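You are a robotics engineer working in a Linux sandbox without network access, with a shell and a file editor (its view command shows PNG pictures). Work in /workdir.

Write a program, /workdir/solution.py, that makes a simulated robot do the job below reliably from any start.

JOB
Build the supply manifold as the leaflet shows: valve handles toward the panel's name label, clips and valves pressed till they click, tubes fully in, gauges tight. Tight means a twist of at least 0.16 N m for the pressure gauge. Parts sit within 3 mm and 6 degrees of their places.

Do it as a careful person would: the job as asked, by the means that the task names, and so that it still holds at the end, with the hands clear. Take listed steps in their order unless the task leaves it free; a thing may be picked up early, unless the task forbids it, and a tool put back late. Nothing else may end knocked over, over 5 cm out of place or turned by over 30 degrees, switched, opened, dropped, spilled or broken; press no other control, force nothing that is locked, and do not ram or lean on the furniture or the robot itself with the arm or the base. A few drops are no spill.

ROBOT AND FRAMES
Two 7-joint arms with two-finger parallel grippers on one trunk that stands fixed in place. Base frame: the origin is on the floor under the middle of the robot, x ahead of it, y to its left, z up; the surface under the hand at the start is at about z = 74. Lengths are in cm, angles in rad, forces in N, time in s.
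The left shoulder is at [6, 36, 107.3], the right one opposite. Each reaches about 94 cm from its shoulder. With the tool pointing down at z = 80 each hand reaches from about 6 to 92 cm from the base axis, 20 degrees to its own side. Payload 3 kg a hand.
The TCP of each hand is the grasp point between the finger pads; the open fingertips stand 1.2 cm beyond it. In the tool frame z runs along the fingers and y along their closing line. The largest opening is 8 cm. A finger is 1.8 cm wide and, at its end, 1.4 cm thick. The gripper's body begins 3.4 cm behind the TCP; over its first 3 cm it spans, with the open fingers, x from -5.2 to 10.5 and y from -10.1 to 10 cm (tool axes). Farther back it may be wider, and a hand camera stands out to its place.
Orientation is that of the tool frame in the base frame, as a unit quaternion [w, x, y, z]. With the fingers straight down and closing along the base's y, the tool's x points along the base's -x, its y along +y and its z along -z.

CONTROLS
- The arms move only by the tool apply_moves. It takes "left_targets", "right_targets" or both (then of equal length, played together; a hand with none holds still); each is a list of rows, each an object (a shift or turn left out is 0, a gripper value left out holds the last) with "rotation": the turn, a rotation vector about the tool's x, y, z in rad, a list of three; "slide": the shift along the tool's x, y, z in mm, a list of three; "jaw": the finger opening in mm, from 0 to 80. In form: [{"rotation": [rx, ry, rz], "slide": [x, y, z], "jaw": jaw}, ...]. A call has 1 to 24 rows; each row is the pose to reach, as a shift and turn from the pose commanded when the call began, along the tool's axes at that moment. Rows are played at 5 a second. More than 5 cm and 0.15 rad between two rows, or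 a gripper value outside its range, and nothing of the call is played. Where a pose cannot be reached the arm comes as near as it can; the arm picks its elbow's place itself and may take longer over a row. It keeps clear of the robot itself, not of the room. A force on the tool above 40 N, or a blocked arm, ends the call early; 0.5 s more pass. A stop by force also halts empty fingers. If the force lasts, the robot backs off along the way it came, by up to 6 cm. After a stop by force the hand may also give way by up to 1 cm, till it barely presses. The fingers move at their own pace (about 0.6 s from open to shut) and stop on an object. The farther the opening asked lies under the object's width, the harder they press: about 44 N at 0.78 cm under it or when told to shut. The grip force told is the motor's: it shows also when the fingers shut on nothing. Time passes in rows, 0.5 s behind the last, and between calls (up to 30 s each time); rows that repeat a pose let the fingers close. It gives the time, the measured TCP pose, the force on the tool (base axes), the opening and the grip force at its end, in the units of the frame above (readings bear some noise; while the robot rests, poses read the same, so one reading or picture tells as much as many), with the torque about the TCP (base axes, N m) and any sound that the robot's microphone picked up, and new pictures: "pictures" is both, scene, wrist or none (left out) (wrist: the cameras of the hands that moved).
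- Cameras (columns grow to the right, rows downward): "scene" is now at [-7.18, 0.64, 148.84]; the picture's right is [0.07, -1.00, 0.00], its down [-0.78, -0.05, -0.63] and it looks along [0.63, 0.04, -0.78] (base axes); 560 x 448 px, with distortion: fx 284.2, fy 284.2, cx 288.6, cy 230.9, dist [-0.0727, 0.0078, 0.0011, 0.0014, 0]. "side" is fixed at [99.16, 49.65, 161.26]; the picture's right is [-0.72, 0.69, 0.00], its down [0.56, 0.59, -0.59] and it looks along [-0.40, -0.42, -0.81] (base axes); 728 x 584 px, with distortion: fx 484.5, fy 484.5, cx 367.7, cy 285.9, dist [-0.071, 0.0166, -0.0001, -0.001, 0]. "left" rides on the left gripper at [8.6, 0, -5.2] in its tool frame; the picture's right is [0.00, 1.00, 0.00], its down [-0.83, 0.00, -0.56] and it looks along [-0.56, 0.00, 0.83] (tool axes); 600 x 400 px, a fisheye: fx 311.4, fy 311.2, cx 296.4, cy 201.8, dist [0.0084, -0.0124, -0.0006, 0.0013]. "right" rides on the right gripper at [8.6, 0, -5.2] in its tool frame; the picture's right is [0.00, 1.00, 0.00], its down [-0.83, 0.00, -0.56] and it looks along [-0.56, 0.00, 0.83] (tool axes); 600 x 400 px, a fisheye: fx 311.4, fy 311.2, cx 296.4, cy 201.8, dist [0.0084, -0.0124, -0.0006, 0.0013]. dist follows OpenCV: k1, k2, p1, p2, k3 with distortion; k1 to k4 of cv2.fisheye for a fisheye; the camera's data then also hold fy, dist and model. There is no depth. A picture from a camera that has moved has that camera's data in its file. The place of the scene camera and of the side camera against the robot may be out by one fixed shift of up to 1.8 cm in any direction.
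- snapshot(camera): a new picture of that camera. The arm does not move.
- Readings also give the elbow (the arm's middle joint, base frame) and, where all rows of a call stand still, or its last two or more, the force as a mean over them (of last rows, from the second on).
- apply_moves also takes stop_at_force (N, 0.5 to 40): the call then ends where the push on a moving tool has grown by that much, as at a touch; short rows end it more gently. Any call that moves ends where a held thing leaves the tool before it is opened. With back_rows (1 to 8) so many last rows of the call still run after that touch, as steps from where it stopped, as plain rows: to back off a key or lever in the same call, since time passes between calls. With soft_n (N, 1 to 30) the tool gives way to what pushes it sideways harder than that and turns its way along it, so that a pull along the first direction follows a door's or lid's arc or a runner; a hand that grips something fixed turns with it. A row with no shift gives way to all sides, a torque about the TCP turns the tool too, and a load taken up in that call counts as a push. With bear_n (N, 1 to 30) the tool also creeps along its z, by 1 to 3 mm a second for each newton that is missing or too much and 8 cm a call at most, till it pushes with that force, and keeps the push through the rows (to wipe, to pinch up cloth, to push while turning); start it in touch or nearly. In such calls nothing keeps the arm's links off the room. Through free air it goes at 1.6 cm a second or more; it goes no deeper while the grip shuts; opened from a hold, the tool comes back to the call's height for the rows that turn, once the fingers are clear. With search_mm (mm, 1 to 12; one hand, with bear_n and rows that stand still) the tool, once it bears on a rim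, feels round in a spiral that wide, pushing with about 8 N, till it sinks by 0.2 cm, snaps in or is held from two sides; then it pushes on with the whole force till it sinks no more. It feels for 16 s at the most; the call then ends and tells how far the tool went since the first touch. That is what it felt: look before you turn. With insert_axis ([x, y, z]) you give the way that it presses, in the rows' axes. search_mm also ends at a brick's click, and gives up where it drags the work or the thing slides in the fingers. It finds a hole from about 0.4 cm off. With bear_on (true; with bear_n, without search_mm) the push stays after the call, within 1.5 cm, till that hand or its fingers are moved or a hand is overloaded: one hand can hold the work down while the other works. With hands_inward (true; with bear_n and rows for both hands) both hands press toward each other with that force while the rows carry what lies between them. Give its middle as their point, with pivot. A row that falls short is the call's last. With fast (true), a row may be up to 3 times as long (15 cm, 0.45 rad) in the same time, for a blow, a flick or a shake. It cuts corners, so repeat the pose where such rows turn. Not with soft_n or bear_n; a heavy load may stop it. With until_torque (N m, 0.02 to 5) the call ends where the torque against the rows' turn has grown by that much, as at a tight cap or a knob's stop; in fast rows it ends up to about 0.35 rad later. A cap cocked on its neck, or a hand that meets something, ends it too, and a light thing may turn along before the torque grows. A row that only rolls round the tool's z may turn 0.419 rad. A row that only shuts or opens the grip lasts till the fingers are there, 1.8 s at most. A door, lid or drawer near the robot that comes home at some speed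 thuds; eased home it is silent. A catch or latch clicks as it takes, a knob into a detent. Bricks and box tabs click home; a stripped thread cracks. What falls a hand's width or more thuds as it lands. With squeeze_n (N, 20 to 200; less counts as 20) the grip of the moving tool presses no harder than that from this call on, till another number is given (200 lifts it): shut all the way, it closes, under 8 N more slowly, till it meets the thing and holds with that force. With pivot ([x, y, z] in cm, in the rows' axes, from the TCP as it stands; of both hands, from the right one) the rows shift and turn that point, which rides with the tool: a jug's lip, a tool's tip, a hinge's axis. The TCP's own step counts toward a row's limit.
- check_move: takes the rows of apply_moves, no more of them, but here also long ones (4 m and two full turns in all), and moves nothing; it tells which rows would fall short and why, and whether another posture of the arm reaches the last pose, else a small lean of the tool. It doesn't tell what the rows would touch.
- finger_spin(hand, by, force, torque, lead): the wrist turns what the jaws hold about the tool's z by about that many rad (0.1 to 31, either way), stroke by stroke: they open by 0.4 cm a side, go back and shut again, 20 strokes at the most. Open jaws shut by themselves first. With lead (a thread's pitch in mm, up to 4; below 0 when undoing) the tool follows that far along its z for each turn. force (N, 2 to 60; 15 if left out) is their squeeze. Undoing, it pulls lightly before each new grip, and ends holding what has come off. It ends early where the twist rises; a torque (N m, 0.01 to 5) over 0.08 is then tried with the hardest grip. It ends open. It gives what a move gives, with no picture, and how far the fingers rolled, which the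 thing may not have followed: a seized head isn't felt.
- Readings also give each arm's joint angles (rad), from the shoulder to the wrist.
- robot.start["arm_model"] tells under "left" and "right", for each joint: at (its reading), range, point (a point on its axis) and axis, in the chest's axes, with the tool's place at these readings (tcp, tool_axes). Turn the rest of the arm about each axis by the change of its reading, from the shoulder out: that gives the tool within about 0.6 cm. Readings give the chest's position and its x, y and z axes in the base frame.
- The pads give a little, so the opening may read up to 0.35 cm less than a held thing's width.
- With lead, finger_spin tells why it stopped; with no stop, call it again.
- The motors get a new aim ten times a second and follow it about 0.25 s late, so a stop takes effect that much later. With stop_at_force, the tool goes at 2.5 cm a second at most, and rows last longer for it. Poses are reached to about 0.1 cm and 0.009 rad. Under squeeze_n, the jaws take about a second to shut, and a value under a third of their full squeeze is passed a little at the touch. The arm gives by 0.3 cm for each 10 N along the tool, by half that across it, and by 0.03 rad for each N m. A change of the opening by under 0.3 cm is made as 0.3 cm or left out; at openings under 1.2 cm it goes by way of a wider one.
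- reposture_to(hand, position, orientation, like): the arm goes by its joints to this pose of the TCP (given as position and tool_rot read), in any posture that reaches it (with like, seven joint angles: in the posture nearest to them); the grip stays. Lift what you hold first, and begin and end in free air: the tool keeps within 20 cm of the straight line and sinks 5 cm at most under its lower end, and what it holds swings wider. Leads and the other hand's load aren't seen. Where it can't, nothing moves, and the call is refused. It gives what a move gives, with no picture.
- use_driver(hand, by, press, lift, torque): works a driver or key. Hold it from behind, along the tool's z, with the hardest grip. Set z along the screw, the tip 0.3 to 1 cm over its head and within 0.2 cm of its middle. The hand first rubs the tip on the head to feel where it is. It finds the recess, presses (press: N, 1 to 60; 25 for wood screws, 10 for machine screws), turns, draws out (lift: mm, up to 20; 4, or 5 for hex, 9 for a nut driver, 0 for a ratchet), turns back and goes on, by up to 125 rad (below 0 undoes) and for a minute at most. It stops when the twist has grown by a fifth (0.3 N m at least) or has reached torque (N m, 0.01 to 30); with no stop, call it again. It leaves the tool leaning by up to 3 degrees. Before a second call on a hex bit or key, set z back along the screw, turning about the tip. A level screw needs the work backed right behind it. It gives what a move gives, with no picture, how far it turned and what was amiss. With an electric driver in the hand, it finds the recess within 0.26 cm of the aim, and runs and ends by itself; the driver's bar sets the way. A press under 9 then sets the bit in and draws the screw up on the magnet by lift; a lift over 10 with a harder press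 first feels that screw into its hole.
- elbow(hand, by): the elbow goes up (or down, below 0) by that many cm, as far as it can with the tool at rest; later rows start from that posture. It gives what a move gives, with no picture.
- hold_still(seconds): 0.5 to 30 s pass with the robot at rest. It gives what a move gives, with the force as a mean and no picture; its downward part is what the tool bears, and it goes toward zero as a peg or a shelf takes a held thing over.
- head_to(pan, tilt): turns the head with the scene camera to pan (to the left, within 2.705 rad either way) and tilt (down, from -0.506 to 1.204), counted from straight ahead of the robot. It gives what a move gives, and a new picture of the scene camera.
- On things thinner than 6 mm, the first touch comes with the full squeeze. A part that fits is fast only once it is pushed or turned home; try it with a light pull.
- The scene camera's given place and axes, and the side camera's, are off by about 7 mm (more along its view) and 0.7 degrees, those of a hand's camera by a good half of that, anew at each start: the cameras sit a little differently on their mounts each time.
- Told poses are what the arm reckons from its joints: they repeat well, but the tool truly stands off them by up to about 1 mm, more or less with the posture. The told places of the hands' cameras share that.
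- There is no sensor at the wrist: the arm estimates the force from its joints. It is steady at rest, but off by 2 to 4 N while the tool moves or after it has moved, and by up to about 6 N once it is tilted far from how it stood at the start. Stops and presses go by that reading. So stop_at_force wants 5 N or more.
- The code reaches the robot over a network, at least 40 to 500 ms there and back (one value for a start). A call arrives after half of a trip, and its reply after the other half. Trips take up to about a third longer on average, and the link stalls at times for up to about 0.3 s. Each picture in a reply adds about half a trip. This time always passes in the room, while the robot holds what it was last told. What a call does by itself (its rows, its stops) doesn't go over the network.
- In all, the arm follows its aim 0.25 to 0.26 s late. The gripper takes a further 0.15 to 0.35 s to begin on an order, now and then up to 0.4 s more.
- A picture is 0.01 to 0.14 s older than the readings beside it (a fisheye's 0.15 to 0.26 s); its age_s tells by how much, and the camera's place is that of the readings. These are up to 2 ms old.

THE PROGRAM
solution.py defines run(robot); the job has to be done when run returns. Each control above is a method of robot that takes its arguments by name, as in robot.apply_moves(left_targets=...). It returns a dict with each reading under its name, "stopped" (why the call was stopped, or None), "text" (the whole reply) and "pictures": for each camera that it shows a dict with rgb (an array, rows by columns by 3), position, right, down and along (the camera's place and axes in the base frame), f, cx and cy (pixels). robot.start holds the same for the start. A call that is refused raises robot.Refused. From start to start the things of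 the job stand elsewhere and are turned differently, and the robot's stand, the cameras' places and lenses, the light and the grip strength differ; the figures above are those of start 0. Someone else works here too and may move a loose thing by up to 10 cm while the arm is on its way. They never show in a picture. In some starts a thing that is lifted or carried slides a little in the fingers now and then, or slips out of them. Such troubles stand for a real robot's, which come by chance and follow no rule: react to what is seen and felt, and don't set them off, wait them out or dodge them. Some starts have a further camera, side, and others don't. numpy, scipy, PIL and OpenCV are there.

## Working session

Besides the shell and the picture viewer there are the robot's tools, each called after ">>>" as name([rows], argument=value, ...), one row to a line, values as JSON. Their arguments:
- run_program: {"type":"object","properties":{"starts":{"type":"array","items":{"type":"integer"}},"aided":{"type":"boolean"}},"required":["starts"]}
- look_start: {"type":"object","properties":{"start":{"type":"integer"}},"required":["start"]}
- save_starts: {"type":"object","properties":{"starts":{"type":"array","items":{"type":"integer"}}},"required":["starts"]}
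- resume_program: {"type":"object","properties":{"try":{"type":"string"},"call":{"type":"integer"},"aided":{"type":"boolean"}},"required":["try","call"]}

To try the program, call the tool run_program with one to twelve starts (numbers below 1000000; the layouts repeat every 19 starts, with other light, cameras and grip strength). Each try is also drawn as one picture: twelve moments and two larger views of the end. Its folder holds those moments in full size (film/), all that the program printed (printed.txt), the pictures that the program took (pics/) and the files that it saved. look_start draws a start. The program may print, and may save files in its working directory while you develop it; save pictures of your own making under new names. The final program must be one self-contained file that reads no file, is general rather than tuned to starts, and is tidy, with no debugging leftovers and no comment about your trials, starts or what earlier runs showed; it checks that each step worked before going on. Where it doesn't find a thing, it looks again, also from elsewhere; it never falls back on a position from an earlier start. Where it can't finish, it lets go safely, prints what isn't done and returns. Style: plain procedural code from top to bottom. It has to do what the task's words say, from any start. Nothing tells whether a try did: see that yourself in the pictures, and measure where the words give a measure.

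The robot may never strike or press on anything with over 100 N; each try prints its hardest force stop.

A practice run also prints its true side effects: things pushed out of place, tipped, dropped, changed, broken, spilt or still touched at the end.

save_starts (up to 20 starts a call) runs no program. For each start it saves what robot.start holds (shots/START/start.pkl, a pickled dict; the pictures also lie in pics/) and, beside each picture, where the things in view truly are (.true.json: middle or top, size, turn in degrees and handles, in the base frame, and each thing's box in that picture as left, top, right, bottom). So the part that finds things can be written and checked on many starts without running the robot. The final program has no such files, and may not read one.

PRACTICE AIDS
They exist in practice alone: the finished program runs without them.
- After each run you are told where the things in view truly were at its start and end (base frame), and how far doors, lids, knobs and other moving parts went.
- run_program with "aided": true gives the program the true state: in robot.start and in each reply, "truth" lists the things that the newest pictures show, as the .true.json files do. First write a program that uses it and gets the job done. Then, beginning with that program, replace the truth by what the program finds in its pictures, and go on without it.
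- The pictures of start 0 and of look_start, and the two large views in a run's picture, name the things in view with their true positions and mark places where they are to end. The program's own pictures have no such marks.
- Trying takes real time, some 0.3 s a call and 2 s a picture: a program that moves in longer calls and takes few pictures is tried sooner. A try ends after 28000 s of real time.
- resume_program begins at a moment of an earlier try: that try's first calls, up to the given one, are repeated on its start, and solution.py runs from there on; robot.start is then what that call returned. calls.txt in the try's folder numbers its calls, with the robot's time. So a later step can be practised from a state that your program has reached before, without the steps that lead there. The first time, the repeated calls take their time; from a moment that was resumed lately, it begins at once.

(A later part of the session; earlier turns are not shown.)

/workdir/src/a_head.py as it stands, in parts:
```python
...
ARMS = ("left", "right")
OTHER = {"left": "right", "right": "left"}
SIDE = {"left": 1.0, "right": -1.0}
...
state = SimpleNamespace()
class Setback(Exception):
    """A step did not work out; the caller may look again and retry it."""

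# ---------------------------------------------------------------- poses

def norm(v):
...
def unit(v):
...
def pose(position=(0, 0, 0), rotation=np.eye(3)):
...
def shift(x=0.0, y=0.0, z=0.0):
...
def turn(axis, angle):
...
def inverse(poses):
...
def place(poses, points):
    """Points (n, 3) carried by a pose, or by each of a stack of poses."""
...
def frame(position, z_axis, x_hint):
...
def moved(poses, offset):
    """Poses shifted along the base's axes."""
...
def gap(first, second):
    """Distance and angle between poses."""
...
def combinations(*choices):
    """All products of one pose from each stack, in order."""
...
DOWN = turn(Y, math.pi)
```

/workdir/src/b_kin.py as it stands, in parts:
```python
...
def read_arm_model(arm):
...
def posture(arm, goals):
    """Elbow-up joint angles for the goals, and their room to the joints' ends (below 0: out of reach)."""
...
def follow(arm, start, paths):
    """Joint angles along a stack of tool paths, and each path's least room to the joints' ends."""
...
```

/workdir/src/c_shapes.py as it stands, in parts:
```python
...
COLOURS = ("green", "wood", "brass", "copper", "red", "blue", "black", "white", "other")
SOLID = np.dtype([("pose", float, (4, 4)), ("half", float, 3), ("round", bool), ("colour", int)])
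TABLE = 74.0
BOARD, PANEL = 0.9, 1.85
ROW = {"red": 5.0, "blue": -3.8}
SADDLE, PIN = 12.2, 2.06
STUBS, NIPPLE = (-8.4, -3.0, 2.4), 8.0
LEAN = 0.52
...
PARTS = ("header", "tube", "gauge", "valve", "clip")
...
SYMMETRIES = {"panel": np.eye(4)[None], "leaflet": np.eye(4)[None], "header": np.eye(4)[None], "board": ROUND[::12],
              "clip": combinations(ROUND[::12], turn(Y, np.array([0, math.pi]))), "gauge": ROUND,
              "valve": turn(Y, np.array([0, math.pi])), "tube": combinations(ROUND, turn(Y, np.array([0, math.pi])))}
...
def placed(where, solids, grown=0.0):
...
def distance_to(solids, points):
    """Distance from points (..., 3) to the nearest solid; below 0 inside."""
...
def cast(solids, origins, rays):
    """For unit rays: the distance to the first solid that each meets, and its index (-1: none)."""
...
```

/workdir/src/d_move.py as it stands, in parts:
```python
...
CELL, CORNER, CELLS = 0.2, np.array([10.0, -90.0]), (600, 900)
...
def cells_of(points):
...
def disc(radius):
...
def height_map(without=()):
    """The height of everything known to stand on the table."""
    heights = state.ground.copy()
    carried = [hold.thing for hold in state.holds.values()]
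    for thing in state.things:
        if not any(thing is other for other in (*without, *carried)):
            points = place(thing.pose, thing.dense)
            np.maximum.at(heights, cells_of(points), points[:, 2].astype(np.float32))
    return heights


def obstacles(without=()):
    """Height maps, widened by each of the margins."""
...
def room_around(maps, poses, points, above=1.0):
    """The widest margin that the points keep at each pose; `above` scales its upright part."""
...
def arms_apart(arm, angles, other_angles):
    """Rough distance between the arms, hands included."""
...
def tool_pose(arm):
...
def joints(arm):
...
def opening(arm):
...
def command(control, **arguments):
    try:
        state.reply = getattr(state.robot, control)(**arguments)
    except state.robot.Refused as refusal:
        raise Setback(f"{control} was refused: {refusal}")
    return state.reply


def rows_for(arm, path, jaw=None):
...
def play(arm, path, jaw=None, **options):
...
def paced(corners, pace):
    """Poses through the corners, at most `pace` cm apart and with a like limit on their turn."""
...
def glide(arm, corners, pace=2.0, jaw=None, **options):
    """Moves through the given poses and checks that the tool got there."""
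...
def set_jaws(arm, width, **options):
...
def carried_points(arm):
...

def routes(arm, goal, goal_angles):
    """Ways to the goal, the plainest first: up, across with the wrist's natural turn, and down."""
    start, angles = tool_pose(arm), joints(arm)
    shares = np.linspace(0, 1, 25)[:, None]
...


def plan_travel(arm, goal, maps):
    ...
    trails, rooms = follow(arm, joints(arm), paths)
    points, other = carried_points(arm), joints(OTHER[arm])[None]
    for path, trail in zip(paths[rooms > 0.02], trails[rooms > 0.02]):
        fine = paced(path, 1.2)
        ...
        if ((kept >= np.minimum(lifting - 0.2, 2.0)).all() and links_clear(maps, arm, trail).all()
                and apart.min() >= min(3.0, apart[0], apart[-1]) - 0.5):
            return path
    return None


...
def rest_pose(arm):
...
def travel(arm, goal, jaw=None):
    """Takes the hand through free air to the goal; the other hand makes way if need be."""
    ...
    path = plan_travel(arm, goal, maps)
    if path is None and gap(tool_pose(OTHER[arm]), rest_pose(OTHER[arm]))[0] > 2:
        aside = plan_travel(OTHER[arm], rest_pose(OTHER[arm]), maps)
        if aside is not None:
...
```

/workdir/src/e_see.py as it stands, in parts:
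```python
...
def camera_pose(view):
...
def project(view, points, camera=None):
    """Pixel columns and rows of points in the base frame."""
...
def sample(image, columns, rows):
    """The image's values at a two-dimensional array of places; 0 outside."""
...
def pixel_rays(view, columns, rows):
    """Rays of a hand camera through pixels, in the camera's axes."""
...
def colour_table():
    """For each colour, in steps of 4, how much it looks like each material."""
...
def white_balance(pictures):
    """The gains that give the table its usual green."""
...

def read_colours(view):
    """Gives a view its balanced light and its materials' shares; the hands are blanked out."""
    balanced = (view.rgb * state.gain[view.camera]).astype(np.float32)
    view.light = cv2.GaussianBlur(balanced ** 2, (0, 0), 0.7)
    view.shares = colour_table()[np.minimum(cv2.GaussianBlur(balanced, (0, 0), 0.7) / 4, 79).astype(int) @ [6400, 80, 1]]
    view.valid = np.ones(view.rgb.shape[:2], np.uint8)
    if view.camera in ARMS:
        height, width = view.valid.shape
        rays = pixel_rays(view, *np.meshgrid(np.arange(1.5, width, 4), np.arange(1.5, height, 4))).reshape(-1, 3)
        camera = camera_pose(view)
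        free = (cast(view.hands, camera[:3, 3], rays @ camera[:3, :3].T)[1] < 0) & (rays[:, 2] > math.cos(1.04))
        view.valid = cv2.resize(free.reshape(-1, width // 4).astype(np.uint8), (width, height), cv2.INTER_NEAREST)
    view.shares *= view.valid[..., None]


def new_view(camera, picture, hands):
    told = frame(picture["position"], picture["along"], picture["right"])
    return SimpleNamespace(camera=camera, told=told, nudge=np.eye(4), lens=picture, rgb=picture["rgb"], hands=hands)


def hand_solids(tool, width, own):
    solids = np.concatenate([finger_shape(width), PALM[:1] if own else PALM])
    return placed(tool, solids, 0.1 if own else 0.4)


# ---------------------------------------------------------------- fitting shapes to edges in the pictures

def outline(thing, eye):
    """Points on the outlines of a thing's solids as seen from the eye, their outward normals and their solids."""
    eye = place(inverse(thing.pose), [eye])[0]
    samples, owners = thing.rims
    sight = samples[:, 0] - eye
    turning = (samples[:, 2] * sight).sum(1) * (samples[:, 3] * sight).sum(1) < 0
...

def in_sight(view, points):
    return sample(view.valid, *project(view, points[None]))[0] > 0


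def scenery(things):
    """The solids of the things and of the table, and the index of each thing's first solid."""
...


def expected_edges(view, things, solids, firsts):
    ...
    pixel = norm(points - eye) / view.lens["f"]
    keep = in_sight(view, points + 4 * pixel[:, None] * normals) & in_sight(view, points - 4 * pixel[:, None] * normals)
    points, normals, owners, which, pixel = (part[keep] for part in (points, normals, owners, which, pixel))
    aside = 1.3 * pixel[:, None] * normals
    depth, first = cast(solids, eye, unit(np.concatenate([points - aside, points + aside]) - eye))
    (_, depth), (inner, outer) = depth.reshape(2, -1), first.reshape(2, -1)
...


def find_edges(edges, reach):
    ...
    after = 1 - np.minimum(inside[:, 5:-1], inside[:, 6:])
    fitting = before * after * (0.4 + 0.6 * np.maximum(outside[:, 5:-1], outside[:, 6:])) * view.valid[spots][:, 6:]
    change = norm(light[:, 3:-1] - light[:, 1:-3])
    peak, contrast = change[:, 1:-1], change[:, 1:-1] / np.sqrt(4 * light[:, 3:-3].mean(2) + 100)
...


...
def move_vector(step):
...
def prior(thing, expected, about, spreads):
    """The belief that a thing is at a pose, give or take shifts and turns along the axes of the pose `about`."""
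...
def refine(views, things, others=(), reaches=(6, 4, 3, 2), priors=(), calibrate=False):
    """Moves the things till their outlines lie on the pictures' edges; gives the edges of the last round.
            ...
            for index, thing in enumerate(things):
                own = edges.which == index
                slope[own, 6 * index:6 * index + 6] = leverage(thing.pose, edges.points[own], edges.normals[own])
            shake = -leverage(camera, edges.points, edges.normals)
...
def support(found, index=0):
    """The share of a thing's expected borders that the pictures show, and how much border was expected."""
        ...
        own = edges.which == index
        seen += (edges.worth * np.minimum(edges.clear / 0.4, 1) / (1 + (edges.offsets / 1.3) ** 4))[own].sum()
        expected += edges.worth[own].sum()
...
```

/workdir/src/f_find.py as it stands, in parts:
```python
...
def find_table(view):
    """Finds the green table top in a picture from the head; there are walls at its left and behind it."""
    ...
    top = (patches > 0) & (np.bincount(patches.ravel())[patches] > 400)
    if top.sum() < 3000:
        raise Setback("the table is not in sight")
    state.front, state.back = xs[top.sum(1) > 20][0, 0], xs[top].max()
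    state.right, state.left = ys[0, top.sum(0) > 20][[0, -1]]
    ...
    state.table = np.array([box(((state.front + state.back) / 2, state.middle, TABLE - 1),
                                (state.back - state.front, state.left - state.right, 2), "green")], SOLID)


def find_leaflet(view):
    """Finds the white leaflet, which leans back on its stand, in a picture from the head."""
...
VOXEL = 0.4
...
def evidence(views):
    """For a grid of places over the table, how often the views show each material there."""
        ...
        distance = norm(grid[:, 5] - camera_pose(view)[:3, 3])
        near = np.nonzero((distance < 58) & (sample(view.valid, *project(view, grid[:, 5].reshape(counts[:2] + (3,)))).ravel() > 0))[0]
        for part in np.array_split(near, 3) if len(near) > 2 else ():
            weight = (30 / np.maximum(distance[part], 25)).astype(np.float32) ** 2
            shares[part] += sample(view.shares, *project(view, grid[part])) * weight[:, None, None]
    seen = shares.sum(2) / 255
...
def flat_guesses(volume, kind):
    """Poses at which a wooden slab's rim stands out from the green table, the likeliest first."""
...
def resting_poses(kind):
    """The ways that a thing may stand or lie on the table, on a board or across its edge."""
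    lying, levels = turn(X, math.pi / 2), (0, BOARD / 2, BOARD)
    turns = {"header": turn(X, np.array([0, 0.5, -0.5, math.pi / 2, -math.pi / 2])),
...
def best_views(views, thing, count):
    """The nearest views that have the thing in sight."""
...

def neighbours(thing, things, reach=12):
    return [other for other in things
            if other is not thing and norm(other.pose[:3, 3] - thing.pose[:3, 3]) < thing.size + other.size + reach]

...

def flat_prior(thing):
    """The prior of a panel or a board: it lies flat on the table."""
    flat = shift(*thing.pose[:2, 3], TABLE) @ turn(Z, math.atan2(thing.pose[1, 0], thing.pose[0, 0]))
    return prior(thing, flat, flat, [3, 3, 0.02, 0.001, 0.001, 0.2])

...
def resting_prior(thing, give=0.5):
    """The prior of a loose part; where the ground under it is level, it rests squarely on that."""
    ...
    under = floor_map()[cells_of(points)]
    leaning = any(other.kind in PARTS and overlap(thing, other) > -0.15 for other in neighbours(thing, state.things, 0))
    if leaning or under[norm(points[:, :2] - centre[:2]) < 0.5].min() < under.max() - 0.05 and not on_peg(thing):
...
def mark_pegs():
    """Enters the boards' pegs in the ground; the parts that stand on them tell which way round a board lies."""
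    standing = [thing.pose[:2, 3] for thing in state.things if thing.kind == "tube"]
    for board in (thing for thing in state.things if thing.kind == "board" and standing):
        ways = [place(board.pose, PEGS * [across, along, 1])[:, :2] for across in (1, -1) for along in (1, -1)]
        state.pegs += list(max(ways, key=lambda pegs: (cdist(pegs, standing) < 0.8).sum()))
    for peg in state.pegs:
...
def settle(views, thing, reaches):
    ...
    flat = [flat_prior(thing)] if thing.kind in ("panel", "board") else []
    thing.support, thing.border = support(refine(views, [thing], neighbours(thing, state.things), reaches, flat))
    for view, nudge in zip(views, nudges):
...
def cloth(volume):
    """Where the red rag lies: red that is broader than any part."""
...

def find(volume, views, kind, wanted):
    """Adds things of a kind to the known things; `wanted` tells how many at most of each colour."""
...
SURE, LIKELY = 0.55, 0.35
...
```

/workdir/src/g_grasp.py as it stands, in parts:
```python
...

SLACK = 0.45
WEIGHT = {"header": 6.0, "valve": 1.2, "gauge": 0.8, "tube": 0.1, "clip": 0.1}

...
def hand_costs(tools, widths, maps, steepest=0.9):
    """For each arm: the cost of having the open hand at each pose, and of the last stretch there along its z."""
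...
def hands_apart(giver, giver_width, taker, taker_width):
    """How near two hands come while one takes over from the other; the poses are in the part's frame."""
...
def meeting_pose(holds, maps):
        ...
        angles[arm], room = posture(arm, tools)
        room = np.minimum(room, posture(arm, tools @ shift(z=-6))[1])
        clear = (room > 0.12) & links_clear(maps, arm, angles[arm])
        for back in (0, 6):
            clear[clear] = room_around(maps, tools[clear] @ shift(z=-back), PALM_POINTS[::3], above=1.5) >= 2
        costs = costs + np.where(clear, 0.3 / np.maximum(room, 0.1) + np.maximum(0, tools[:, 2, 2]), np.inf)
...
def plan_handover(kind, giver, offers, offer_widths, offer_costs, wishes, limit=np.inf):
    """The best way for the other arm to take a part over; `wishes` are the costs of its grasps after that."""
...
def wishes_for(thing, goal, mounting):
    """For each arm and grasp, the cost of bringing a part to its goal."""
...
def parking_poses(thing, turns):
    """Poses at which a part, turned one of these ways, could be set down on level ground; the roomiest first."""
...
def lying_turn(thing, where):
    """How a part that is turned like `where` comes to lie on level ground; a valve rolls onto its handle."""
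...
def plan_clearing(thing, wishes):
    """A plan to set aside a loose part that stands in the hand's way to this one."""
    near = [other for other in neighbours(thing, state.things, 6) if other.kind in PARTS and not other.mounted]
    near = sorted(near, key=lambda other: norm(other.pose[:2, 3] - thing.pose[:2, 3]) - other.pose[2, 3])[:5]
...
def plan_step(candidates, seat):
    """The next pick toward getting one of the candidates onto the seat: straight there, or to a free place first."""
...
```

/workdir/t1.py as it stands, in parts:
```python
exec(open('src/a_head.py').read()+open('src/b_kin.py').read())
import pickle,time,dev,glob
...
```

View /workdir/start0/pics/000_scene.png

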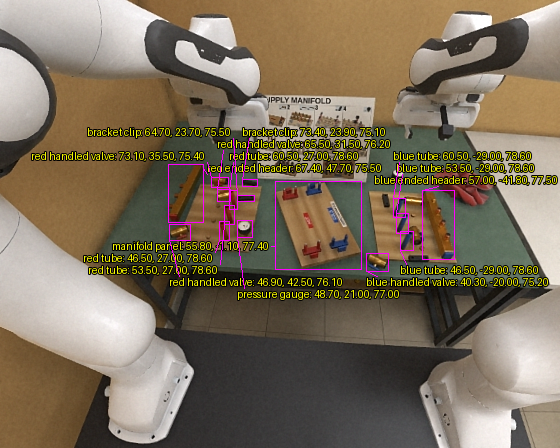

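```bash
cd /workdir && python3 - <<'EOF'
import re
p='src/e_see.py'; s=open(p).read()
old=s[s.index('def read_colours(view):'):s.index('def hand_solids(')]
new='''def read_colours(view):
    """Gives a view its balanced light and its materials' shares."""
    balanced = (view.rgb * state.gain[view.camera]).astype(np.float32)
    view.light = cv2.GaussianBlur(balanced ** 2, (0, 0), 0.7)
    view.shares = colour_table()[np.minimum(cv2.GaussianBlur(balanced, (0, 0), 0.7) / 4, 79).astype(int) @ [6400, 80, 1]]
    return view


FIELD = math.cos(1.04)


def open_pixels(view):
    """Where a hand camera's picture shows the room and not the hands."""
    height, width = view.rgb.shape[:2]
    rays = pixel_rays(view, *np.meshgrid(np.arange(1.5, width, 4), np.arange(1.5, height, 4))).reshape(-1, 3)
    camera = camera_pose(view)
    free = (cast(screens(view), camera[:3, 3], rays @ camera[:3, :3].T)[1] < 0) & (rays[:, 2] > FIELD)
    return cv2.resize(free.reshape(-1, width // 4).astype(np.uint8), (width, height), interpolation=cv2.INTER_NEAREST)


def new_view(camera, picture, hands=None, loads=()):
    told = frame(picture["position"], picture["along"], picture["right"])
    return SimpleNamespace(camera=camera, told=told, nudge=np.eye(4), lens=picture, rgb=picture["rgb"], hands=hands,
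                           loads=loads)


def screens(view, things=()):
    """The solids of the hands in a view, and of what they carried, unless that is one of the things."""
    return np.concatenate([view.hands] + [solids for load, solids in view.loads if not among(load, things)])


'''
s=s.replace(old,new)
old=s[s.index('def in_sight(view, points):'):s.index('def scenery(')]
new='''def in_sight(view, points, things=()):
    camera, (columns, rows), (height, width) = camera_pose(view), project(view, points), view.rgb.shape[:2]
    sight = points - camera[:3, 3]
    framed = (columns > 1) & (columns < width - 2) & (rows > 1) & (rows < height - 2) & (unit(sight) @ camera[:3, 2] > FIELD)
    return framed & (cast(screens(view, things), camera[:3, 3], unit(sight))[0] > norm(sight))


'''
s=s.replace(old,new)
s=s.replace('''    keep = in_sight(view, points + 4 * pixel[:, None] * normals) & in_sight(view, points - 4 * pixel[:, None] * normals)
''','''    keep = np.all([in_sight(view, points + way * pixel[:, None] * normals, things) for way in (-4, 4)], 0)
''')
s=s.replace('''    aside = 1.3 * pixel[:, None] * normals
''','''    aside, solids = 1.3 * pixel[:, None] * normals, np.concatenate([solids, screens(view, things)])
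''')
s=s.replace("    height, width = view.valid.shape\n    spots","    height, width = view.rgb.shape[:2]\n    spots")
s=s.replace(" * view.valid[spots][:, 6:]\n","\n    fitting *= (spots[0][:, 6:] % (height - 1) > 0) & (spots[1][:, 6:] % (width - 1) > 0)\n")
s=s.replace("/ (1 + (edges.offsets / 1.3) ** 4))[own].sum()","/ (1 + astray ** 4))[own].sum()")
s=s.replace("        own = edges.which == index\n        seen +=","        own, astray = edges.which == index, edges.offsets / np.maximum(1.3, 0.07 / edges.pixel)\n        seen +=")
s=s.replace("    return placed(tool, solids, 0.1 if own else 0.4)","    return placed(tool, solids, 0.1 if own else 0.25)")
open(p,'w').write(s)

p='src/a_head.py'; s=open(p).read()
s=s.replace('''# ---------------------------------------------------------------- poses
''','''def among(thing, things):
    return any(thing is other for other in things)


# ---------------------------------------------------------------- poses
''')
open(p,'w').write(s)

p='src/f_find.py'; s=open(p).read()
s=s.replace('''        near = np.nonzero((distance < 58) & (sample(view.valid, *project(view, grid[:, 5].reshape(counts[:2] + (3,)))).ravel() > 0))[0]
''','''        free = open_pixels(view)
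        near = np.nonzero((distance < 58) & (sample(free, *project(view, grid[:, 5].reshape(counts[:2] + (3,)))).ravel() > 0))[0]
        shown = view.shares * free[..., None]
''')
s=s.replace("shares[part] += sample(view.shares, *project","shares[part] += sample(shown, *project")
s=s.replace('''def flat_prior(thing):''','''def flat_prior(thing, give=3.0):''').replace("[3, 3, 0.02, 0.001, 0.001, 0.2])","[give, give, 0.03, 0.001, 0.001, give / 12])")
s=s.replace("lying, levels = turn(X, math.pi / 2), (0, BOARD / 2, BOARD)","lying, levels = turn(X, math.pi / 2), (0, BOARD / 2, BOARD, PANEL)")
s=s.replace('"""The ways that a thing may stand or lie on the table, on a board or across its edge."""','"""The ways that a thing may stand or lie on the table, on a board, across its edge or on the panel."""')
s=s.replace('''def neighbours(thing, things, reach=12):
    return [other for other in things
''','''def standing():
    """The known things that no hand carries."""
    return [thing for thing in state.things if not among(thing, [hold.thing for hold in state.holds.values()])]


def neighbours(thing, reach=12):
    return [other for other in standing()
''')
s=s.replace("neighbours(thing, state.things, 0)","neighbours(thing, 0)").replace("neighbours(thing, state.things)","neighbours(thing)")
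s=s.replace("    standing = [thing.pose[:2, 3] for thing in state.things if thing.kind == \"tube\"]","    tubes = [thing.pose[:2, 3] for thing in state.things if thing.kind == \"tube\"]").replace('== "board" and standing):','== "board" and tubes):').replace("cdist(pegs, standing)","cdist(pegs, tubes)")
open(p,'w').write(s)

p='src/g_grasp.py'; s=open(p).read()
s=s.replace("neighbours(thing, state.things, 6)","neighbours(thing, 6)")
s=s.replace('''        room = np.minimum(room, posture(arm, tools @ shift(z=-6))[1])
''','''        room = np.minimum(room, posture(arm, tools @ shift(z=-STAND_OFF))[1])
''').replace("        for back in (0, 6):\n","        for back in (0, STAND_OFF):\n").replace("SLACK = 0.45\n","SLACK, STAND_OFF = 0.45, 10.0\n")
open(p,'w').write(s)

p='src/d_move.py'; s=open(p).read()
s=s.replace('''    carried = [hold.thing for hold in state.holds.values()]
    for thing in state.things:
        if not any(thing is other for other in (*without, *carried)):
''','''    for thing in standing():
        if not among(thing, without):
''')
s=s.replace('''        raise Setback(f"{control} was refused: {refusal}")
''','''        raise Setback(f"{control} was refused: {refusal}")
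    for arm, hold in state.holds.items():
        hold.thing.pose = tool_pose(arm) @ inverse(hold.grasp)
''')
s=s.replace('''    points, other = carried_points(arm), joints(OTHER[arm])[None]
''','''    points, other, other_hand = carried_points(arm), joints(OTHER[arm])[None], carried_solids(OTHER[arm])
''')
s=s.replace('''                and apart.min() >= min(3.0, apart[0], apart[-1]) - 0.5):
''','''                and apart.min() >= min(3.0, apart[0], apart[-1]) - 2.0
                and (apart.min() > 5 or distance_to(other_hand, place(fine, points[::2])).min() > 3)):
''')
s=s.replace('''def routes(arm,''','''def carried_solids(arm):
    load = [placed(hold.thing.pose, hold.thing.solids) for holder, hold in state.holds.items() if holder == arm]
    return np.concatenate([hand_solids(tool_pose(arm), opening(arm), False)] + load)


def routes(arm,''')
s=s.replace('''    if path is None and gap(tool_pose(OTHER[arm]), rest_pose(OTHER[arm]))[0] > 2:
''','''    if path is None and OTHER[arm] not in state.holds and gap(tool_pose(OTHER[arm]), rest_pose(OTHER[arm]))[0] > 2:
''')
open(p,'w').write(s)
EOF
cat > src/h_look.py <<'EOF'


# ---------------------------------------------------------------- looking

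CAMERA = frame((8.6, 0, -5.2), (-0.563, 0, 0.8265), Y)
STOCK = {"header": {"red": 1, "blue": 1}, "tube": {"red": 3, "blue": 3}, "gauge": {None: 2},
         "valve": {"red": 3, "blue": 3}, "clip": {None: 4}}
UNSEEN = TABLE + 8.6


def look(arm):
    """A new view from a hand's camera."""
    hands = np.concatenate([hand_solids(tool_pose(which), opening(which), which == arm) for which in ARMS])
    loads = [(hold.thing, placed(hold.thing.pose, hold.thing.solids, 0.2)) for hold in state.holds.values()]
    for _, solids in loads:
        solids["colour"] = COLOURS.index("other")
    view = new_view(arm, state.robot.snapshot(camera=arm)["pictures"][arm], hands, loads)
    return read_colours(view) if arm in state.gain else view


def view_pose(target, distance, bearing, slant):
    """The tool pose at which its camera looks at the target, `slant` off the vertical."""
    turned = turn(Z, bearing) @ turn(Y, 0.598 - slant) @ DOWN
    camera = turned @ CAMERA
    return moved(turned, np.asarray(target) - camera[..., :3, 2] * distance - camera[..., :3, 3])


def look_from(arm, poses):
    """Views from those of the tool poses that the hand gets to."""
    views = []
    for where in poses:
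        if room_around(obstacles(), where[None], carried_points(arm))[0] >= 0.3 and posture(arm, where[None])[1][0] > 0.05:
            try:
                travel(arm, where)
                views.append(look(arm))
            except Setback as setback:
                print("A view is left out:", setback)
    return views


def look_round(target, distance=24):
    """Views of a place from several sides."""
    views = []
    for arm in sorted(ARMS, key=lambda arm: norm(state.model[arm].points[0] - target)):
        if len(views) < 4 and arm not in state.holds:
            bearings = SIDE[arm] * np.array([1.0, 0.0, -1.0, -2.0, -3.0])
            views += look_from(arm, [*view_pose(target, distance, bearings, 0.55), view_pose(target, distance + 4, 0, 0.1)])
    return views


def tour():
    """Views of the whole table: from high up, round the middle, round each side, and from straight above."""
    stations = [(26, 30, 42, 0, 0.35), (30, 4, 42, -0.4, 0.45)]
    stations += [(21, 3, 30, bearing, 0.5) for bearing in (0.9, -0.2, -1.5, -2.8)]
    stations += [(22, 34, 32, bearing, 0.55) for bearing in (-3, -2, -1, 0, 1)]
    stations += [(36, 30, 29, 0, 0.3), (22, 44, 29, 0, 0.15), (8, 34, 29, 0, 0.15), (16, 20, 29, 0, 0.15)]
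    views = []
    for arm, side in SIDE.items():
        views += look_from(arm, [view_pose((state.front + x, state.middle + side * y, TABLE + 2), distance, side * bearing, slant)
                                 for x, y, distance, bearing, slant in stations])
        travel(arm, rest_pose(arm))
    return views


def lay_ground(level):
    """Starts the ground afresh at a level, with the walls and the stand behind the leaflet."""
    xs, ys = (CORNER[:, None, None] + CELL * np.indices(CELLS)).astype(np.float32)
    state.ground = np.where((ys > state.left - 1) | (xs > state.back - 1), 200, level).astype(np.float32)
    for leaflet in (thing for thing in state.things if thing.kind == "leaflet"):
        x, y, _ = leaflet.pose[:3, 3]
        across = (xs - x) * leaflet.pose[0, 1] + (ys - y) * leaflet.pose[1, 1]
        behind = (xs - x) * leaflet.pose[1, 1] - (ys - y) * leaflet.pose[0, 1]
        slope = np.minimum(TABLE + 1 + (behind + 1.5) / math.tan(LEAN), TABLE + 28)
        state.ground = np.maximum(state.ground, np.where((np.abs(across) < 22) & (behind > -1.5), slope, 0)).astype(np.float32)


def look_ahead():
    """Finds the table and the leaflet with the head's camera."""
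    for pan, tilt in ((0, 0.9), (0.1, 0.8), (-0.1, 1.0)):
        picture = command("head_to", pan=pan, tilt=tilt)["pictures"]["scene"]
        state.gain["scene"] = white_balance([picture["rgb"]])
        view = read_colours(new_view("scene", picture))
        if find_table(view):
            state.things = find_leaflet(view)
            if state.things:
                return
    raise Setback("the table with the leaflet is not in sight")


def survey():
    """Finds everything on the table, and how the hands' cameras sit on their mounts."""
    look_ahead()
    leaflet = state.things[0]
    lay_ground(UNSEEN)
    views = tour()
    for arm in ARMS:
        state.gain[arm] = white_balance([view.rgb for view in views if view.camera == arm])
    views = [read_colours(view) for view in views]
    find(evidence(views), views, "panel", {None: 1})
    if state.things[-1].kind != "panel":
        raise Setback("the panel is not in sight")
    state.panel = state.things[-1]
    refine(views, [state.panel], (), (10, 8, 6, 4, 3), [flat_prior(state.panel)], calibrate=True)
    refine(best_views(views, leaflet, 10), [leaflet], [state.panel], (16, 12, 8, 5, 3))
    volume = evidence(views)
    lay_ground(TABLE)
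    mark_cloth(volume)
    for kind, wanted in {"board": {None: 2}, **STOCK}.items():
        find(volume, views, kind, wanted)
    mark_pegs()
    for _ in range(2):
        refine(views, state.things[1:], [leaflet], (3, 2), [belief(thing, 0.5) for thing in state.things[1:]], calibrate=True)


def belief(thing, give):
    """The prior of a known thing."""
    if thing.mounted:
        return prior(thing, thing.pose, thing.pose, [give / 2] * 2 + [0.05, 0.006, 0.006, give / thing.size / 2])
    return resting_prior(thing, give) if thing.kind in PARTS else flat_prior(thing, give)


def loose_parts():
    return [thing for thing in standing() if thing.kind in PARTS and not thing.mounted]


def forget(things):
    """Drops things from what is known; till they are found again, the hands keep high near their places."""
    state.things = [thing for thing in state.things if not among(thing, things)]
    state.lost += things


def lacking():
    """How many parts of each kind and colour have no known place."""
    counts = {kind: {colour: count - sum((thing.kind, thing.colour) == (kind, colour) for thing in state.things)
                     for colour, count in wanted.items()} for kind, wanted in STOCK.items()}
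    return {kind: {colour: count for colour, count in wanted.items() if count > 0}
            for kind, wanted in counts.items() if max(wanted.values()) > 0}


def take_stock(views):
    """Checks the known things against new views, and searches these for the parts that are lacking."""
    if not fit_panel(views, 1.0):
        find_panel(views)
    forget(astray(views, loose_parts(), loose_parts()))
    volume = evidence(views) if lacking() else None
    for kind, wanted in lacking().items():
        known = len(state.things)
        find(volume, views, kind, wanted)
        astray(views, state.things[known:], state.things[known:])


def search():
    """Looks for the lost things: round their last places first, then all over the table."""
    ground, spots, state.lost = state.ground, [thing.pose[:2, 3] for thing in state.lost], []
    raised = np.maximum(ground, UNSEEN)
    try:
        while spots:
            spot = np.clip(spots[0], (state.front + 5, state.right + 5), (state.front + 50, state.left - 10))
            spots = [other for other in spots[1:] if norm(other - spot) > 12]
            state.ground = raised
            views = look_round(np.append(spot, TABLE + 2), 30)
            state.ground = ground
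            take_stock(views)
        if lacking():
            state.ground = raised
            views = tour()
            state.ground = ground
            take_stock(views)
    finally:
        state.ground, state.lost = ground, []


def astray(views, things, updated=()):
    """Those of the things that the views show not to be in their places; the `updated` keep their fitted poses."""
    things = [thing for thing in things if best_views(views, thing, 1)]
    if not things:
        return []
    before = [thing.pose for thing in things]
    others = [thing for thing in standing() if not among(thing, things)]
    found = refine(views, things, others, (8, 6, 4, 3), [belief(thing, 0.2) for thing in things])
    for index, thing in enumerate(things):
        thing.support, thing.border = support(found, index)
        if not among(thing, updated):
            thing.pose = before[index]
    return [thing for thing in things if thing.border > 8 and thing.support < 0.25]


def carry_panel(before):
    """Lets the mounted parts follow the panel from its former pose."""
    for thing in state.things:
        if thing.mounted:
            thing.pose = state.panel.pose @ inverse(before) @ thing.pose


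def fit_panel(views, give):
    """Fits the panel to the views; tells whether they bear it out."""
    panel = state.panel
    for reaches in ((10, 7, 5), (4, 3, 3)):
        before = panel.pose
        panel.support, panel.border = support(refine(views, [panel], neighbours(panel), reaches, [flat_prior(panel, give)]))
        carry_panel(before)
    return panel.support > 0.35 or panel.border < 40


def find_panel(views):
    """Finds the panel again, after someone has moved it."""
    panel, tried = state.panel, []
    for where, _ in itertools.islice(flat_guesses(evidence(views), "panel"), 12):
        if norm(where[:3, 3] - panel.pose[:3, 3]) < 25 or tried:
            before, panel.pose = panel.pose, where
            carry_panel(before)
            fit_panel(views, 3.0)
            fit_panel(views, 3.0)
            tried.append((panel.support * (panel.border > 40), panel.pose))
    share, where = max(tried, key=lambda entry: entry[0], default=(0, panel.pose))
    before, panel.pose = panel.pose, where
    carry_panel(before)
    if share < LIKELY:
        raise Setback("the panel is not in sight")


def fit_held(arm, views):
    """Measures how a part sits in the fingers."""
    hold, tool = state.holds[arm], tool_pose(arm)
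    thing, tried = hold.thing, []
    slides = combinations(shift(x=np.array([0, 0.7, -0.7])), shift(z=np.array([0, 0.7, -0.7, 1.4])),
                          turn(Y, np.array([0, 0.3, -0.3])))
    for slide in sorted(slides, key=lambda slide: norm(move_vector(slide) * [1, 1, 1, 2, 2, 2])):
        thing.pose = tool @ slide @ inverse(hold.grasp)
        centred = prior(thing, thing.pose, tool, [0.3, 0.05, 0.3, 0.05, 0.15, 0.05])
        share, border = support(refine(views, [thing], neighbours(thing, 25), (18, 14, 10, 7, 5, 4, 4), [centred]))
        tried.append((share - 0.1 * bool(tried), thing.pose))
        if tried[-1][0] > SURE:
            break
    thing.support, thing.pose = max(tried, key=lambda entry: entry[0])
    if thing.support < 0.25:
        thing.pose = tool @ inverse(hold.grasp)
    hold.grasp = inverse(thing.pose) @ tool
EOF
cat > src/i_work.py <<'EOF'


# ---------------------------------------------------------------- picking up, handing over, setting down

def holder():
    return next(iter(state.holds), None)


def slack_opening(width):
    return min(width + 2 * SLACK, 8.0)


def force(arm):
    return np.array(state.reply[f"{arm}_wrist_force"])


def shut_on(arm, thing, width):
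    """Closes the fingers on a part, and checks by their opening that they have it."""
    set_jaws(arm, 0)
    set_jaws(arm, 0)
    if not width - 0.45 < opening(arm) < width + 0.3:
        raise Setback(f"the {arm} fingers did not close on the {thing.kind} as they should")


def take_hold(arm, thing, grasp, width):
    state.holds = {arm: SimpleNamespace(thing=thing, grasp=grasp, width=width)}
    thing.pose = tool_pose(arm) @ inverse(grasp)


def withdraw(arm, width, distance=5.0):
    """Opens the fingers and draws them straight back."""
    state.holds.pop(arm, None)
    set_jaws(arm, slack_opening(width))
    for reach in (distance, distance / 2):
        if follow(arm, joints(arm), (tool_pose(arm) @ shift(z=-np.linspace(0, reach, 5)))[None])[1][0] > 0:
            return glide(arm, tool_pose(arm) @ shift(z=-reach), 1.0)


def check_surroundings(arm, target=None):
    """Looks whether the loose parts still are where they were."""
    gone = astray([look(arm)], loose_parts(), [target])
    if gone:
        forget(gone)
        raise Setback(f"a {gone[0].kind} is no longer where it was")


def pick(plan):
    arm, thing, jaw = plan.arm, plan.thing, slack_opening(plan.width)
    above = thing.pose @ plan.grasp @ shift(z=-4)
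    for lookout in (moved(above, 10 * Z), moved(above, 6 * Z)):
        if posture(arm, lookout[None])[1][0] > 0.05:
            travel(arm, lookout, jaw)
            check_surroundings(arm, thing)
            break
    travel(arm, thing.pose @ plan.grasp @ shift(z=-4), jaw)
    check_surroundings(arm, thing)
    try:
        glide(arm, thing.pose @ plan.grasp @ shift(z=-np.array([3.0, 0.0])), 0.5, stop_at_force=9)
        shut_on(arm, thing, plan.width)
    except Setback:
        withdraw(arm, plan.width)
        forget([thing])
        raise
    take_hold(arm, thing, plan.grasp, plan.width)
    glide(arm, moved(tool_pose(arm), 4 * Z), 0.6)
    fit_held(arm, [look(arm)])


def hand_over(giver, way):
    taker, hold = OTHER[giver], state.holds[giver]
    thing = hold.thing
    if arms_apart(giver, posture(giver, (way.meeting @ hold.grasp)[None])[0], joints(taker)[None])[0] < 6:
        travel(taker, rest_pose(taker))
    travel(giver, way.meeting @ hold.grasp)
    travel(taker, thing.pose @ way.grasp @ shift(z=-STAND_OFF), slack_opening(way.width))
    glide(taker, thing.pose @ way.grasp @ shift(z=-5), 1.0)
    try:
        fit_held(giver, [look(giver), look(taker)])
        if hands_apart(hold.grasp, hold.width, way.grasp, way.width) < 1.1:
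            raise Setback(f"the {thing.kind} has shifted in the fingers")
        glide(taker, thing.pose @ way.grasp @ shift(z=-np.array([3.5, 0.0])), 0.5, stop_at_force=9)
        shut_on(taker, thing, way.width)
    except Setback:
        withdraw(taker, way.width, STAND_OFF)
        raise
    take_hold(taker, thing, way.grasp, way.width)
    withdraw(giver, hold.width, STAND_OFF)
    fit_held(taker, [look(taker)])
    travel(giver, rest_pose(giver))


def best_twin(arm, goal):
    """The cost of bringing the held part to the goal as it is gripped, and the goal's twin for which that holds."""
    hold = state.holds[arm]
    goals = goal @ SYMMETRIES[hold.thing.kind]
    costs = hand_costs(goals @ hold.grasp, np.full(len(goals), hold.width), obstacles(), steepest=1.0)[arm]
    return costs.min(), SYMMETRIES[hold.thing.kind][costs.argmin()]


def bring_within_grasp(goal, mounting, change_hands):
    """Hands the held part over if its grasp does not suit the goal, and has the goal's nearest twin stand for it."""
    for _ in range(2):
        arm = holder()
        hold = state.holds[arm]
        cost, twin = best_twin(arm, goal)
        if np.isfinite(cost) and not change_hands:
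            hold.thing.pose, hold.grasp = hold.thing.pose @ inverse(twin), twin @ hold.grasp
            return arm
        way = plan_handover(hold.thing.kind, arm, hold.grasp[None], np.array([hold.width]), np.zeros(1),
                            wishes_for(hold.thing, goal, mounting)[OTHER[arm]])
        if way is None and not np.isfinite(cost):
            break
        if way:
            hand_over(arm, way)
        change_hands = False
    raise Setback(f"the {hold.thing.kind} is not gripped in a way that suits its place")


def set_down(arm, goal):
    hold = state.holds[arm]
    travel(arm, moved(goal @ hold.grasp, 4 * Z))
    fit_held(arm, [look(arm)])
    glide(arm, moved(goal @ hold.grasp, 1.0 * Z), 0.8)
    play(arm, paced(np.array([tool_pose(arm), *[moved(goal @ hold.grasp, -0.05 * Z)] * 2]), 0.25), stop_at_force=7)
    withdraw(arm, hold.width, 4.0)
    forget(astray([look(arm)], [hold.thing], [hold.thing]))


def get_rid_of_load():
    """Sets the held part down at any free place, in any way that its grasp allows."""
    arm = holder()
    hold = state.holds[arm]
    rests = [lying_turn(hold.thing, hold.thing.pose), lying_turn(hold.thing, DOWN @ inverse(hold.grasp)), np.eye(4)]
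    poses, costs = parking_poses(hold.thing, rests)
    poses, costs = poses[:6000:3], costs[:6000:3]
    costs = costs + hand_costs(poses @ hold.grasp, np.full(len(poses), hold.width), obstacles(), steepest=1.1)[arm]
    if not np.isfinite(costs).any():
        raise Setback(f"there is no place to set the {hold.thing.kind} down")
    set_down(arm, poses[costs.argmin()])


# ---------------------------------------------------------------- mounting

ENTRY = {"header": 4.0, "clip": 1.1, "gauge": 1.0, "valve": 1.9, "tube": 2.0}


def leaflet_steps():
    """The leaflet's steps in their order: each part, what it goes on, and its place on that."""
    def step(kind, colour, on, *position):
        return SimpleNamespace(kind=kind, colour=colour, on=on, offset=shift(*position), part=None)
    panel = SimpleNamespace(part=state.panel)
    headers = [step("header", colour, panel, 0, row, 4.13) for colour, row in ROW.items()]
    steps = headers + [step("clip", None, panel, end * SADDLE, row, 6.23) for row in ROW.values() for end in (-1, 1)]
    steps += [step("gauge", None, header, NIPPLE, 0, 3.97) for header in headers]
    for header in headers:
        valves = [step("valve", header.colour, header, along, 0, 4.87) for along in STUBS[::-1]]
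        steps += valves + [step("tube", header.colour, valve, 0, 0, 4.7) for valve in valves]
    return steps


def seat_of(step):
    """Where a step's part belongs: upright, and square to the panel."""
    return pose((step.on.part.pose @ step.offset)[:3, 3], state.panel.pose[:3, :3])


def fit_seat(step, views):
    if not fit_panel(views, 0.3):
        state.lost.append(state.panel)
        raise Setback("the panel is no longer where it was")
    if step.on.part.mounted:
        astray(views, [step.on.part], [step.on.part])


def line_up(arm, step):
    """Brings the held part right over its seat, by sight of both."""
    hold = state.holds[arm]
    travel(arm, moved(seat_of(step) @ hold.grasp, (ENTRY[step.kind] + 3) * Z))
    for attempt in range(5):
        views = [look(arm)]
        fit_seat(step, views)
        fit_held(arm, views)
        aim = moved(seat_of(step), (ENTRY[step.kind] + 0.5) * Z)
        distance, angle = gap(hold.thing.pose, aim)
        if distance < 0.08 and angle * hold.thing.size < 0.1:
            break
        glide(arm, aim @ hold.grasp, 0.8)


def height_over_seat(thing, step):
    return thing.pose[2, 3] - seat_of(step)[2, 3]


def bear_down(arm, newtons, rows=15, **options):
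    """Presses straight down; tells whether a click was heard."""
    reply = play(arm, [tool_pose(arm)] * rows, bear_n=newtons, insert_axis=(-tool_pose(arm)[2, :3]).tolist(), **options)
    return "snap" in reply["text"]


def ease_off(arm, free):
    """Takes the push off the hand; `free` is its force reading in the air."""
    for _ in range(4):
        push = force(arm) - free
        if norm(push) < 3.5:
            break
        play(arm, [moved(tool_pose(arm), push * [0.015, 0.015, 0.03])] * 2)


def push_in(arm, step):
    """Puts the held part on its seat and presses; tells whether it clicked."""
    hold, free = state.holds[arm], force(arm)
    seated = moved(tool_pose(arm), -height_over_seat(hold.thing, step) * Z)
    clicked = "snap" in play(arm, paced(np.array([tool_pose(arm), seated]), 0.3), stop_at_force=8)["text"]
    if height_over_seat(hold.thing, step) > ENTRY[step.kind] - 0.3:
        clicked |= bear_down(arm, 10, search_mm=4)
    if step.kind in ("clip", "valve", "tube") and not clicked:
        clicked |= bear_down(arm, 30)
    ease_off(arm, free)
    return clicked


def tighten(arm, step):
    for _ in range(4):
        reply = command("finger_spin", hand=arm, by=31, force=15, torque=0.3, lead=1.4)
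        if reply["fingers rolled"] < 20:
            break


def mount(arm, step):
    hold = state.holds[arm]
    thing = hold.thing
    line_up(arm, step)
    clicked = push_in(arm, step)
    fit_held(arm, [look(arm)])
    print(step.kind, "clicked" if clicked else "", round(height_over_seat(thing, step), 2))
    if height_over_seat(thing, step) > ENTRY[step.kind] - (0.1 if step.kind == "gauge" else 0.5):
        glide(arm, moved(tool_pose(arm), 3 * Z), 0.6)
        raise Setback(f"the {step.kind} did not go in")
    if step.kind == "gauge":
        state.holds = {}
        tighten(arm, step)
        thing.pose = seat_of(step)
    withdraw(arm, hold.width)
    thing.mounted, step.part = True, thing
    views = [look(arm)]
    fit_panel(views, 0.3)
    refine(views, [thing], neighbours(thing), (14, 10, 7, 5, 4, 3), [prior(thing, thing.pose, thing.pose, [0.1, 0.1, 0.3, 0.01, 0.01, 0.05])])


# ---------------------------------------------------------------- the job

def recover():
    """After a setback: notes a part that has left the fingers, and finds what is lost."""
    for arm, hold in list(state.holds.items()):
        set_jaws(arm, 0)
        if opening(arm) < hold.width - 0.6:
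            state.holds.pop(arm)
            forget([hold.thing])
    if state.lost:
        search()


def advance(step):
    """One pick toward a step: its part is mounted, or a part is set down where it helps."""
    if state.holds:
        thing, goal, mounting, change_hands = state.holds[holder()].thing, seat_of(step), True, False
        if (thing.kind, thing.colour) != (step.kind, step.colour) or state.holds[holder()].tries > 1:
            return get_rid_of_load()
    else:
        candidates = [thing for thing in loose_parts() if (thing.kind, thing.colour) == (step.kind, step.colour)]
        if not candidates:
            return search()
        plan = plan_step(candidates, seat_of(step))
        if not np.isfinite(plan.cost):
            forget(candidates)
            raise Setback(f"no way to take a {step.kind}")
        pick(plan)
        goal, mounting, change_hands = plan.goal, plan.mounting, bool(plan.way)
    state.holds[holder()].tries = getattr(state.holds[holder()], "tries", 0) + 1
    arm = bring_within_grasp(goal, mounting, change_hands)
    if mounting:
        mount(arm, step)
    else:
        set_down(arm, goal)


def accomplish(step):
    for _ in range(12):
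        try:
            recover()
            advance(step)
        except Setback as setback:
            print("Setback:", setback)
        if step.part:
            return True
    return False


def begin(robot):
    state.robot, state.reply = robot, robot.start
    state.model = {arm: read_arm_model(arm) for arm in ARMS}
    state.mount = {camera: np.eye(4) for camera in (*ARMS, "scene")}
    state.gain, state.holds, state.things, state.lost, state.pegs = {}, {}, [], [], []
    state.ground = np.full(CELLS, UNSEEN, np.float32)
    state.ground[cells_of(np.array([64.0, 0]))[0]:] = 103
    for arm in ARMS:
        glide(arm, moved(tool_pose(arm), Z * max(0, 108 - tool_pose(arm)[2, 3])), 4.0)
    for arm in ARMS:
        travel(arm, rest_pose(arm), 8)


def run(robot):
    begin(robot)
    survey()
    state.steps = leaflet_steps()
    for step in state.steps:
        if not accomplish(step):
            break
    for arm in ARMS:
        travel(arm, rest_pose(arm))
EOF
python3 - <<'EOF'
p='/workdir/src/f_find.py'; s=open(p).read()
s=s.replace('''    if top.sum() < 3000:
        raise Setback("the table is not in sight")
''','''    if top.sum() < 3000:
        return False
''').replace('''state.left - state.right, 2), "green")], SOLID)
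''','''state.left - state.right, 2), "green")], SOLID)
    return True
''')
s=s.replace('''def find(volume, views, kind, wanted):''','''def mark_cloth(volume):
    spots = volume.corner[:2] + VOXEL * np.argwhere(cloth(volume))
    covered = np.zeros(CELLS, np.uint8)
    covered[cells_of(spots)] = 1
    state.ground = np.maximum(state.ground, cv2.dilate(covered, disc(2)) * np.float32(TABLE + 5))


def find(volume, views, kind, wanted):''')
open(p,'w').write(s)
p='/workdir/src/i_work.py'; s=open(p).read()
s=s.replace("SimpleNamespace(thing=thing, grasp=grasp, width=width)}","SimpleNamespace(thing=thing, grasp=grasp, width=width, tries=0)}").replace('state.holds[holder()].tries = getattr(state.holds[holder()], "tries", 0) + 1','state.holds[holder()].tries += 1')
open(p,'w').write(s)
EOF
cat runs/014_start0/calls.txt | head -20; ls runs/014_start0 runs/014_start0/pics | head -40; grep -n "finger_spin" -A1 runs/012*/log.txt | cut -c1-700
```

```text
1 1.0 s apply_moves
2 2.1 s apply_moves
3 4.4 s apply_moves
4 6.7 s apply_moves
5 6.9 s snapshot
6 9.8 s apply_moves
7 9.9 s snapshot
8 12.3 s apply_moves
9 12.4 s snapshot
10 15.6 s apply_moves
11 15.8 s snapshot
12 18.7 s apply_moves
13 18.8 s snapshot
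14 22.0 s apply_moves
15 22.2 s snapshot
16 25.4 s apply_moves
17 25.6 s snapshot
18 28.3 s apply_moves
19 29.4 s apply_moves
20 29.6 s snapshot
runs/014_start0:
calls.txt
film
film.png
log.txt
pics
printed.txt
shots.pkl
solution.py

runs/014_start0/pics:
000_left.json
000_left.png
000_right.json
000_right.png
000_scene.json
000_scene.png
000_side.json
000_side.png
006_scene.json
006_scene.png
008_left.json
008_left.png
011_left.json
011_left.png
013_left.json
013_left.png
016_left.json
016_left.png
018_left.json
018_left.png
021_left.json
021_left.png
024_left.json
024_left.png
027_left.json
027_left.png
029_left.json
029_left.png
032_left.json
14:124.9 finger_spin left  {'hand': 'left', 'by': 12, 'force': 30, 'torque': 0.25, 'lead': 1.5} -> p=[63.13, -4.98, 84.24] F=[-0.69, 0.56, -1.43] M=[0.0, -0.05, -0.02] o=6.4 g=0.0 | fingers rolled: 12.008 / strokes: 5
15:175.8 finger_spin left  {'hand': 'left', 'by': 12, 'force': 30, 'torque': 0.25, 'lead': 1.5} -> p=[63.09, -4.93, 84.09] F=[-0.68, 0.65, 1.23] M=[-0.03, -0.07, 0.14] o=6.29 g=0.0 | fingers rolled: 12.008 / strokes: 5
16-177.8 apply_moves left 5 rows to [0. 0. 0.] [0. 0. 0.] jaw 60.0 {} -> p=[63.09, -4.93, 84.09] F=[-0.7, 0.68, 1.32] M=[-0.03, -0.07, 0.14] o=5.99 g=0.0 | 
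```

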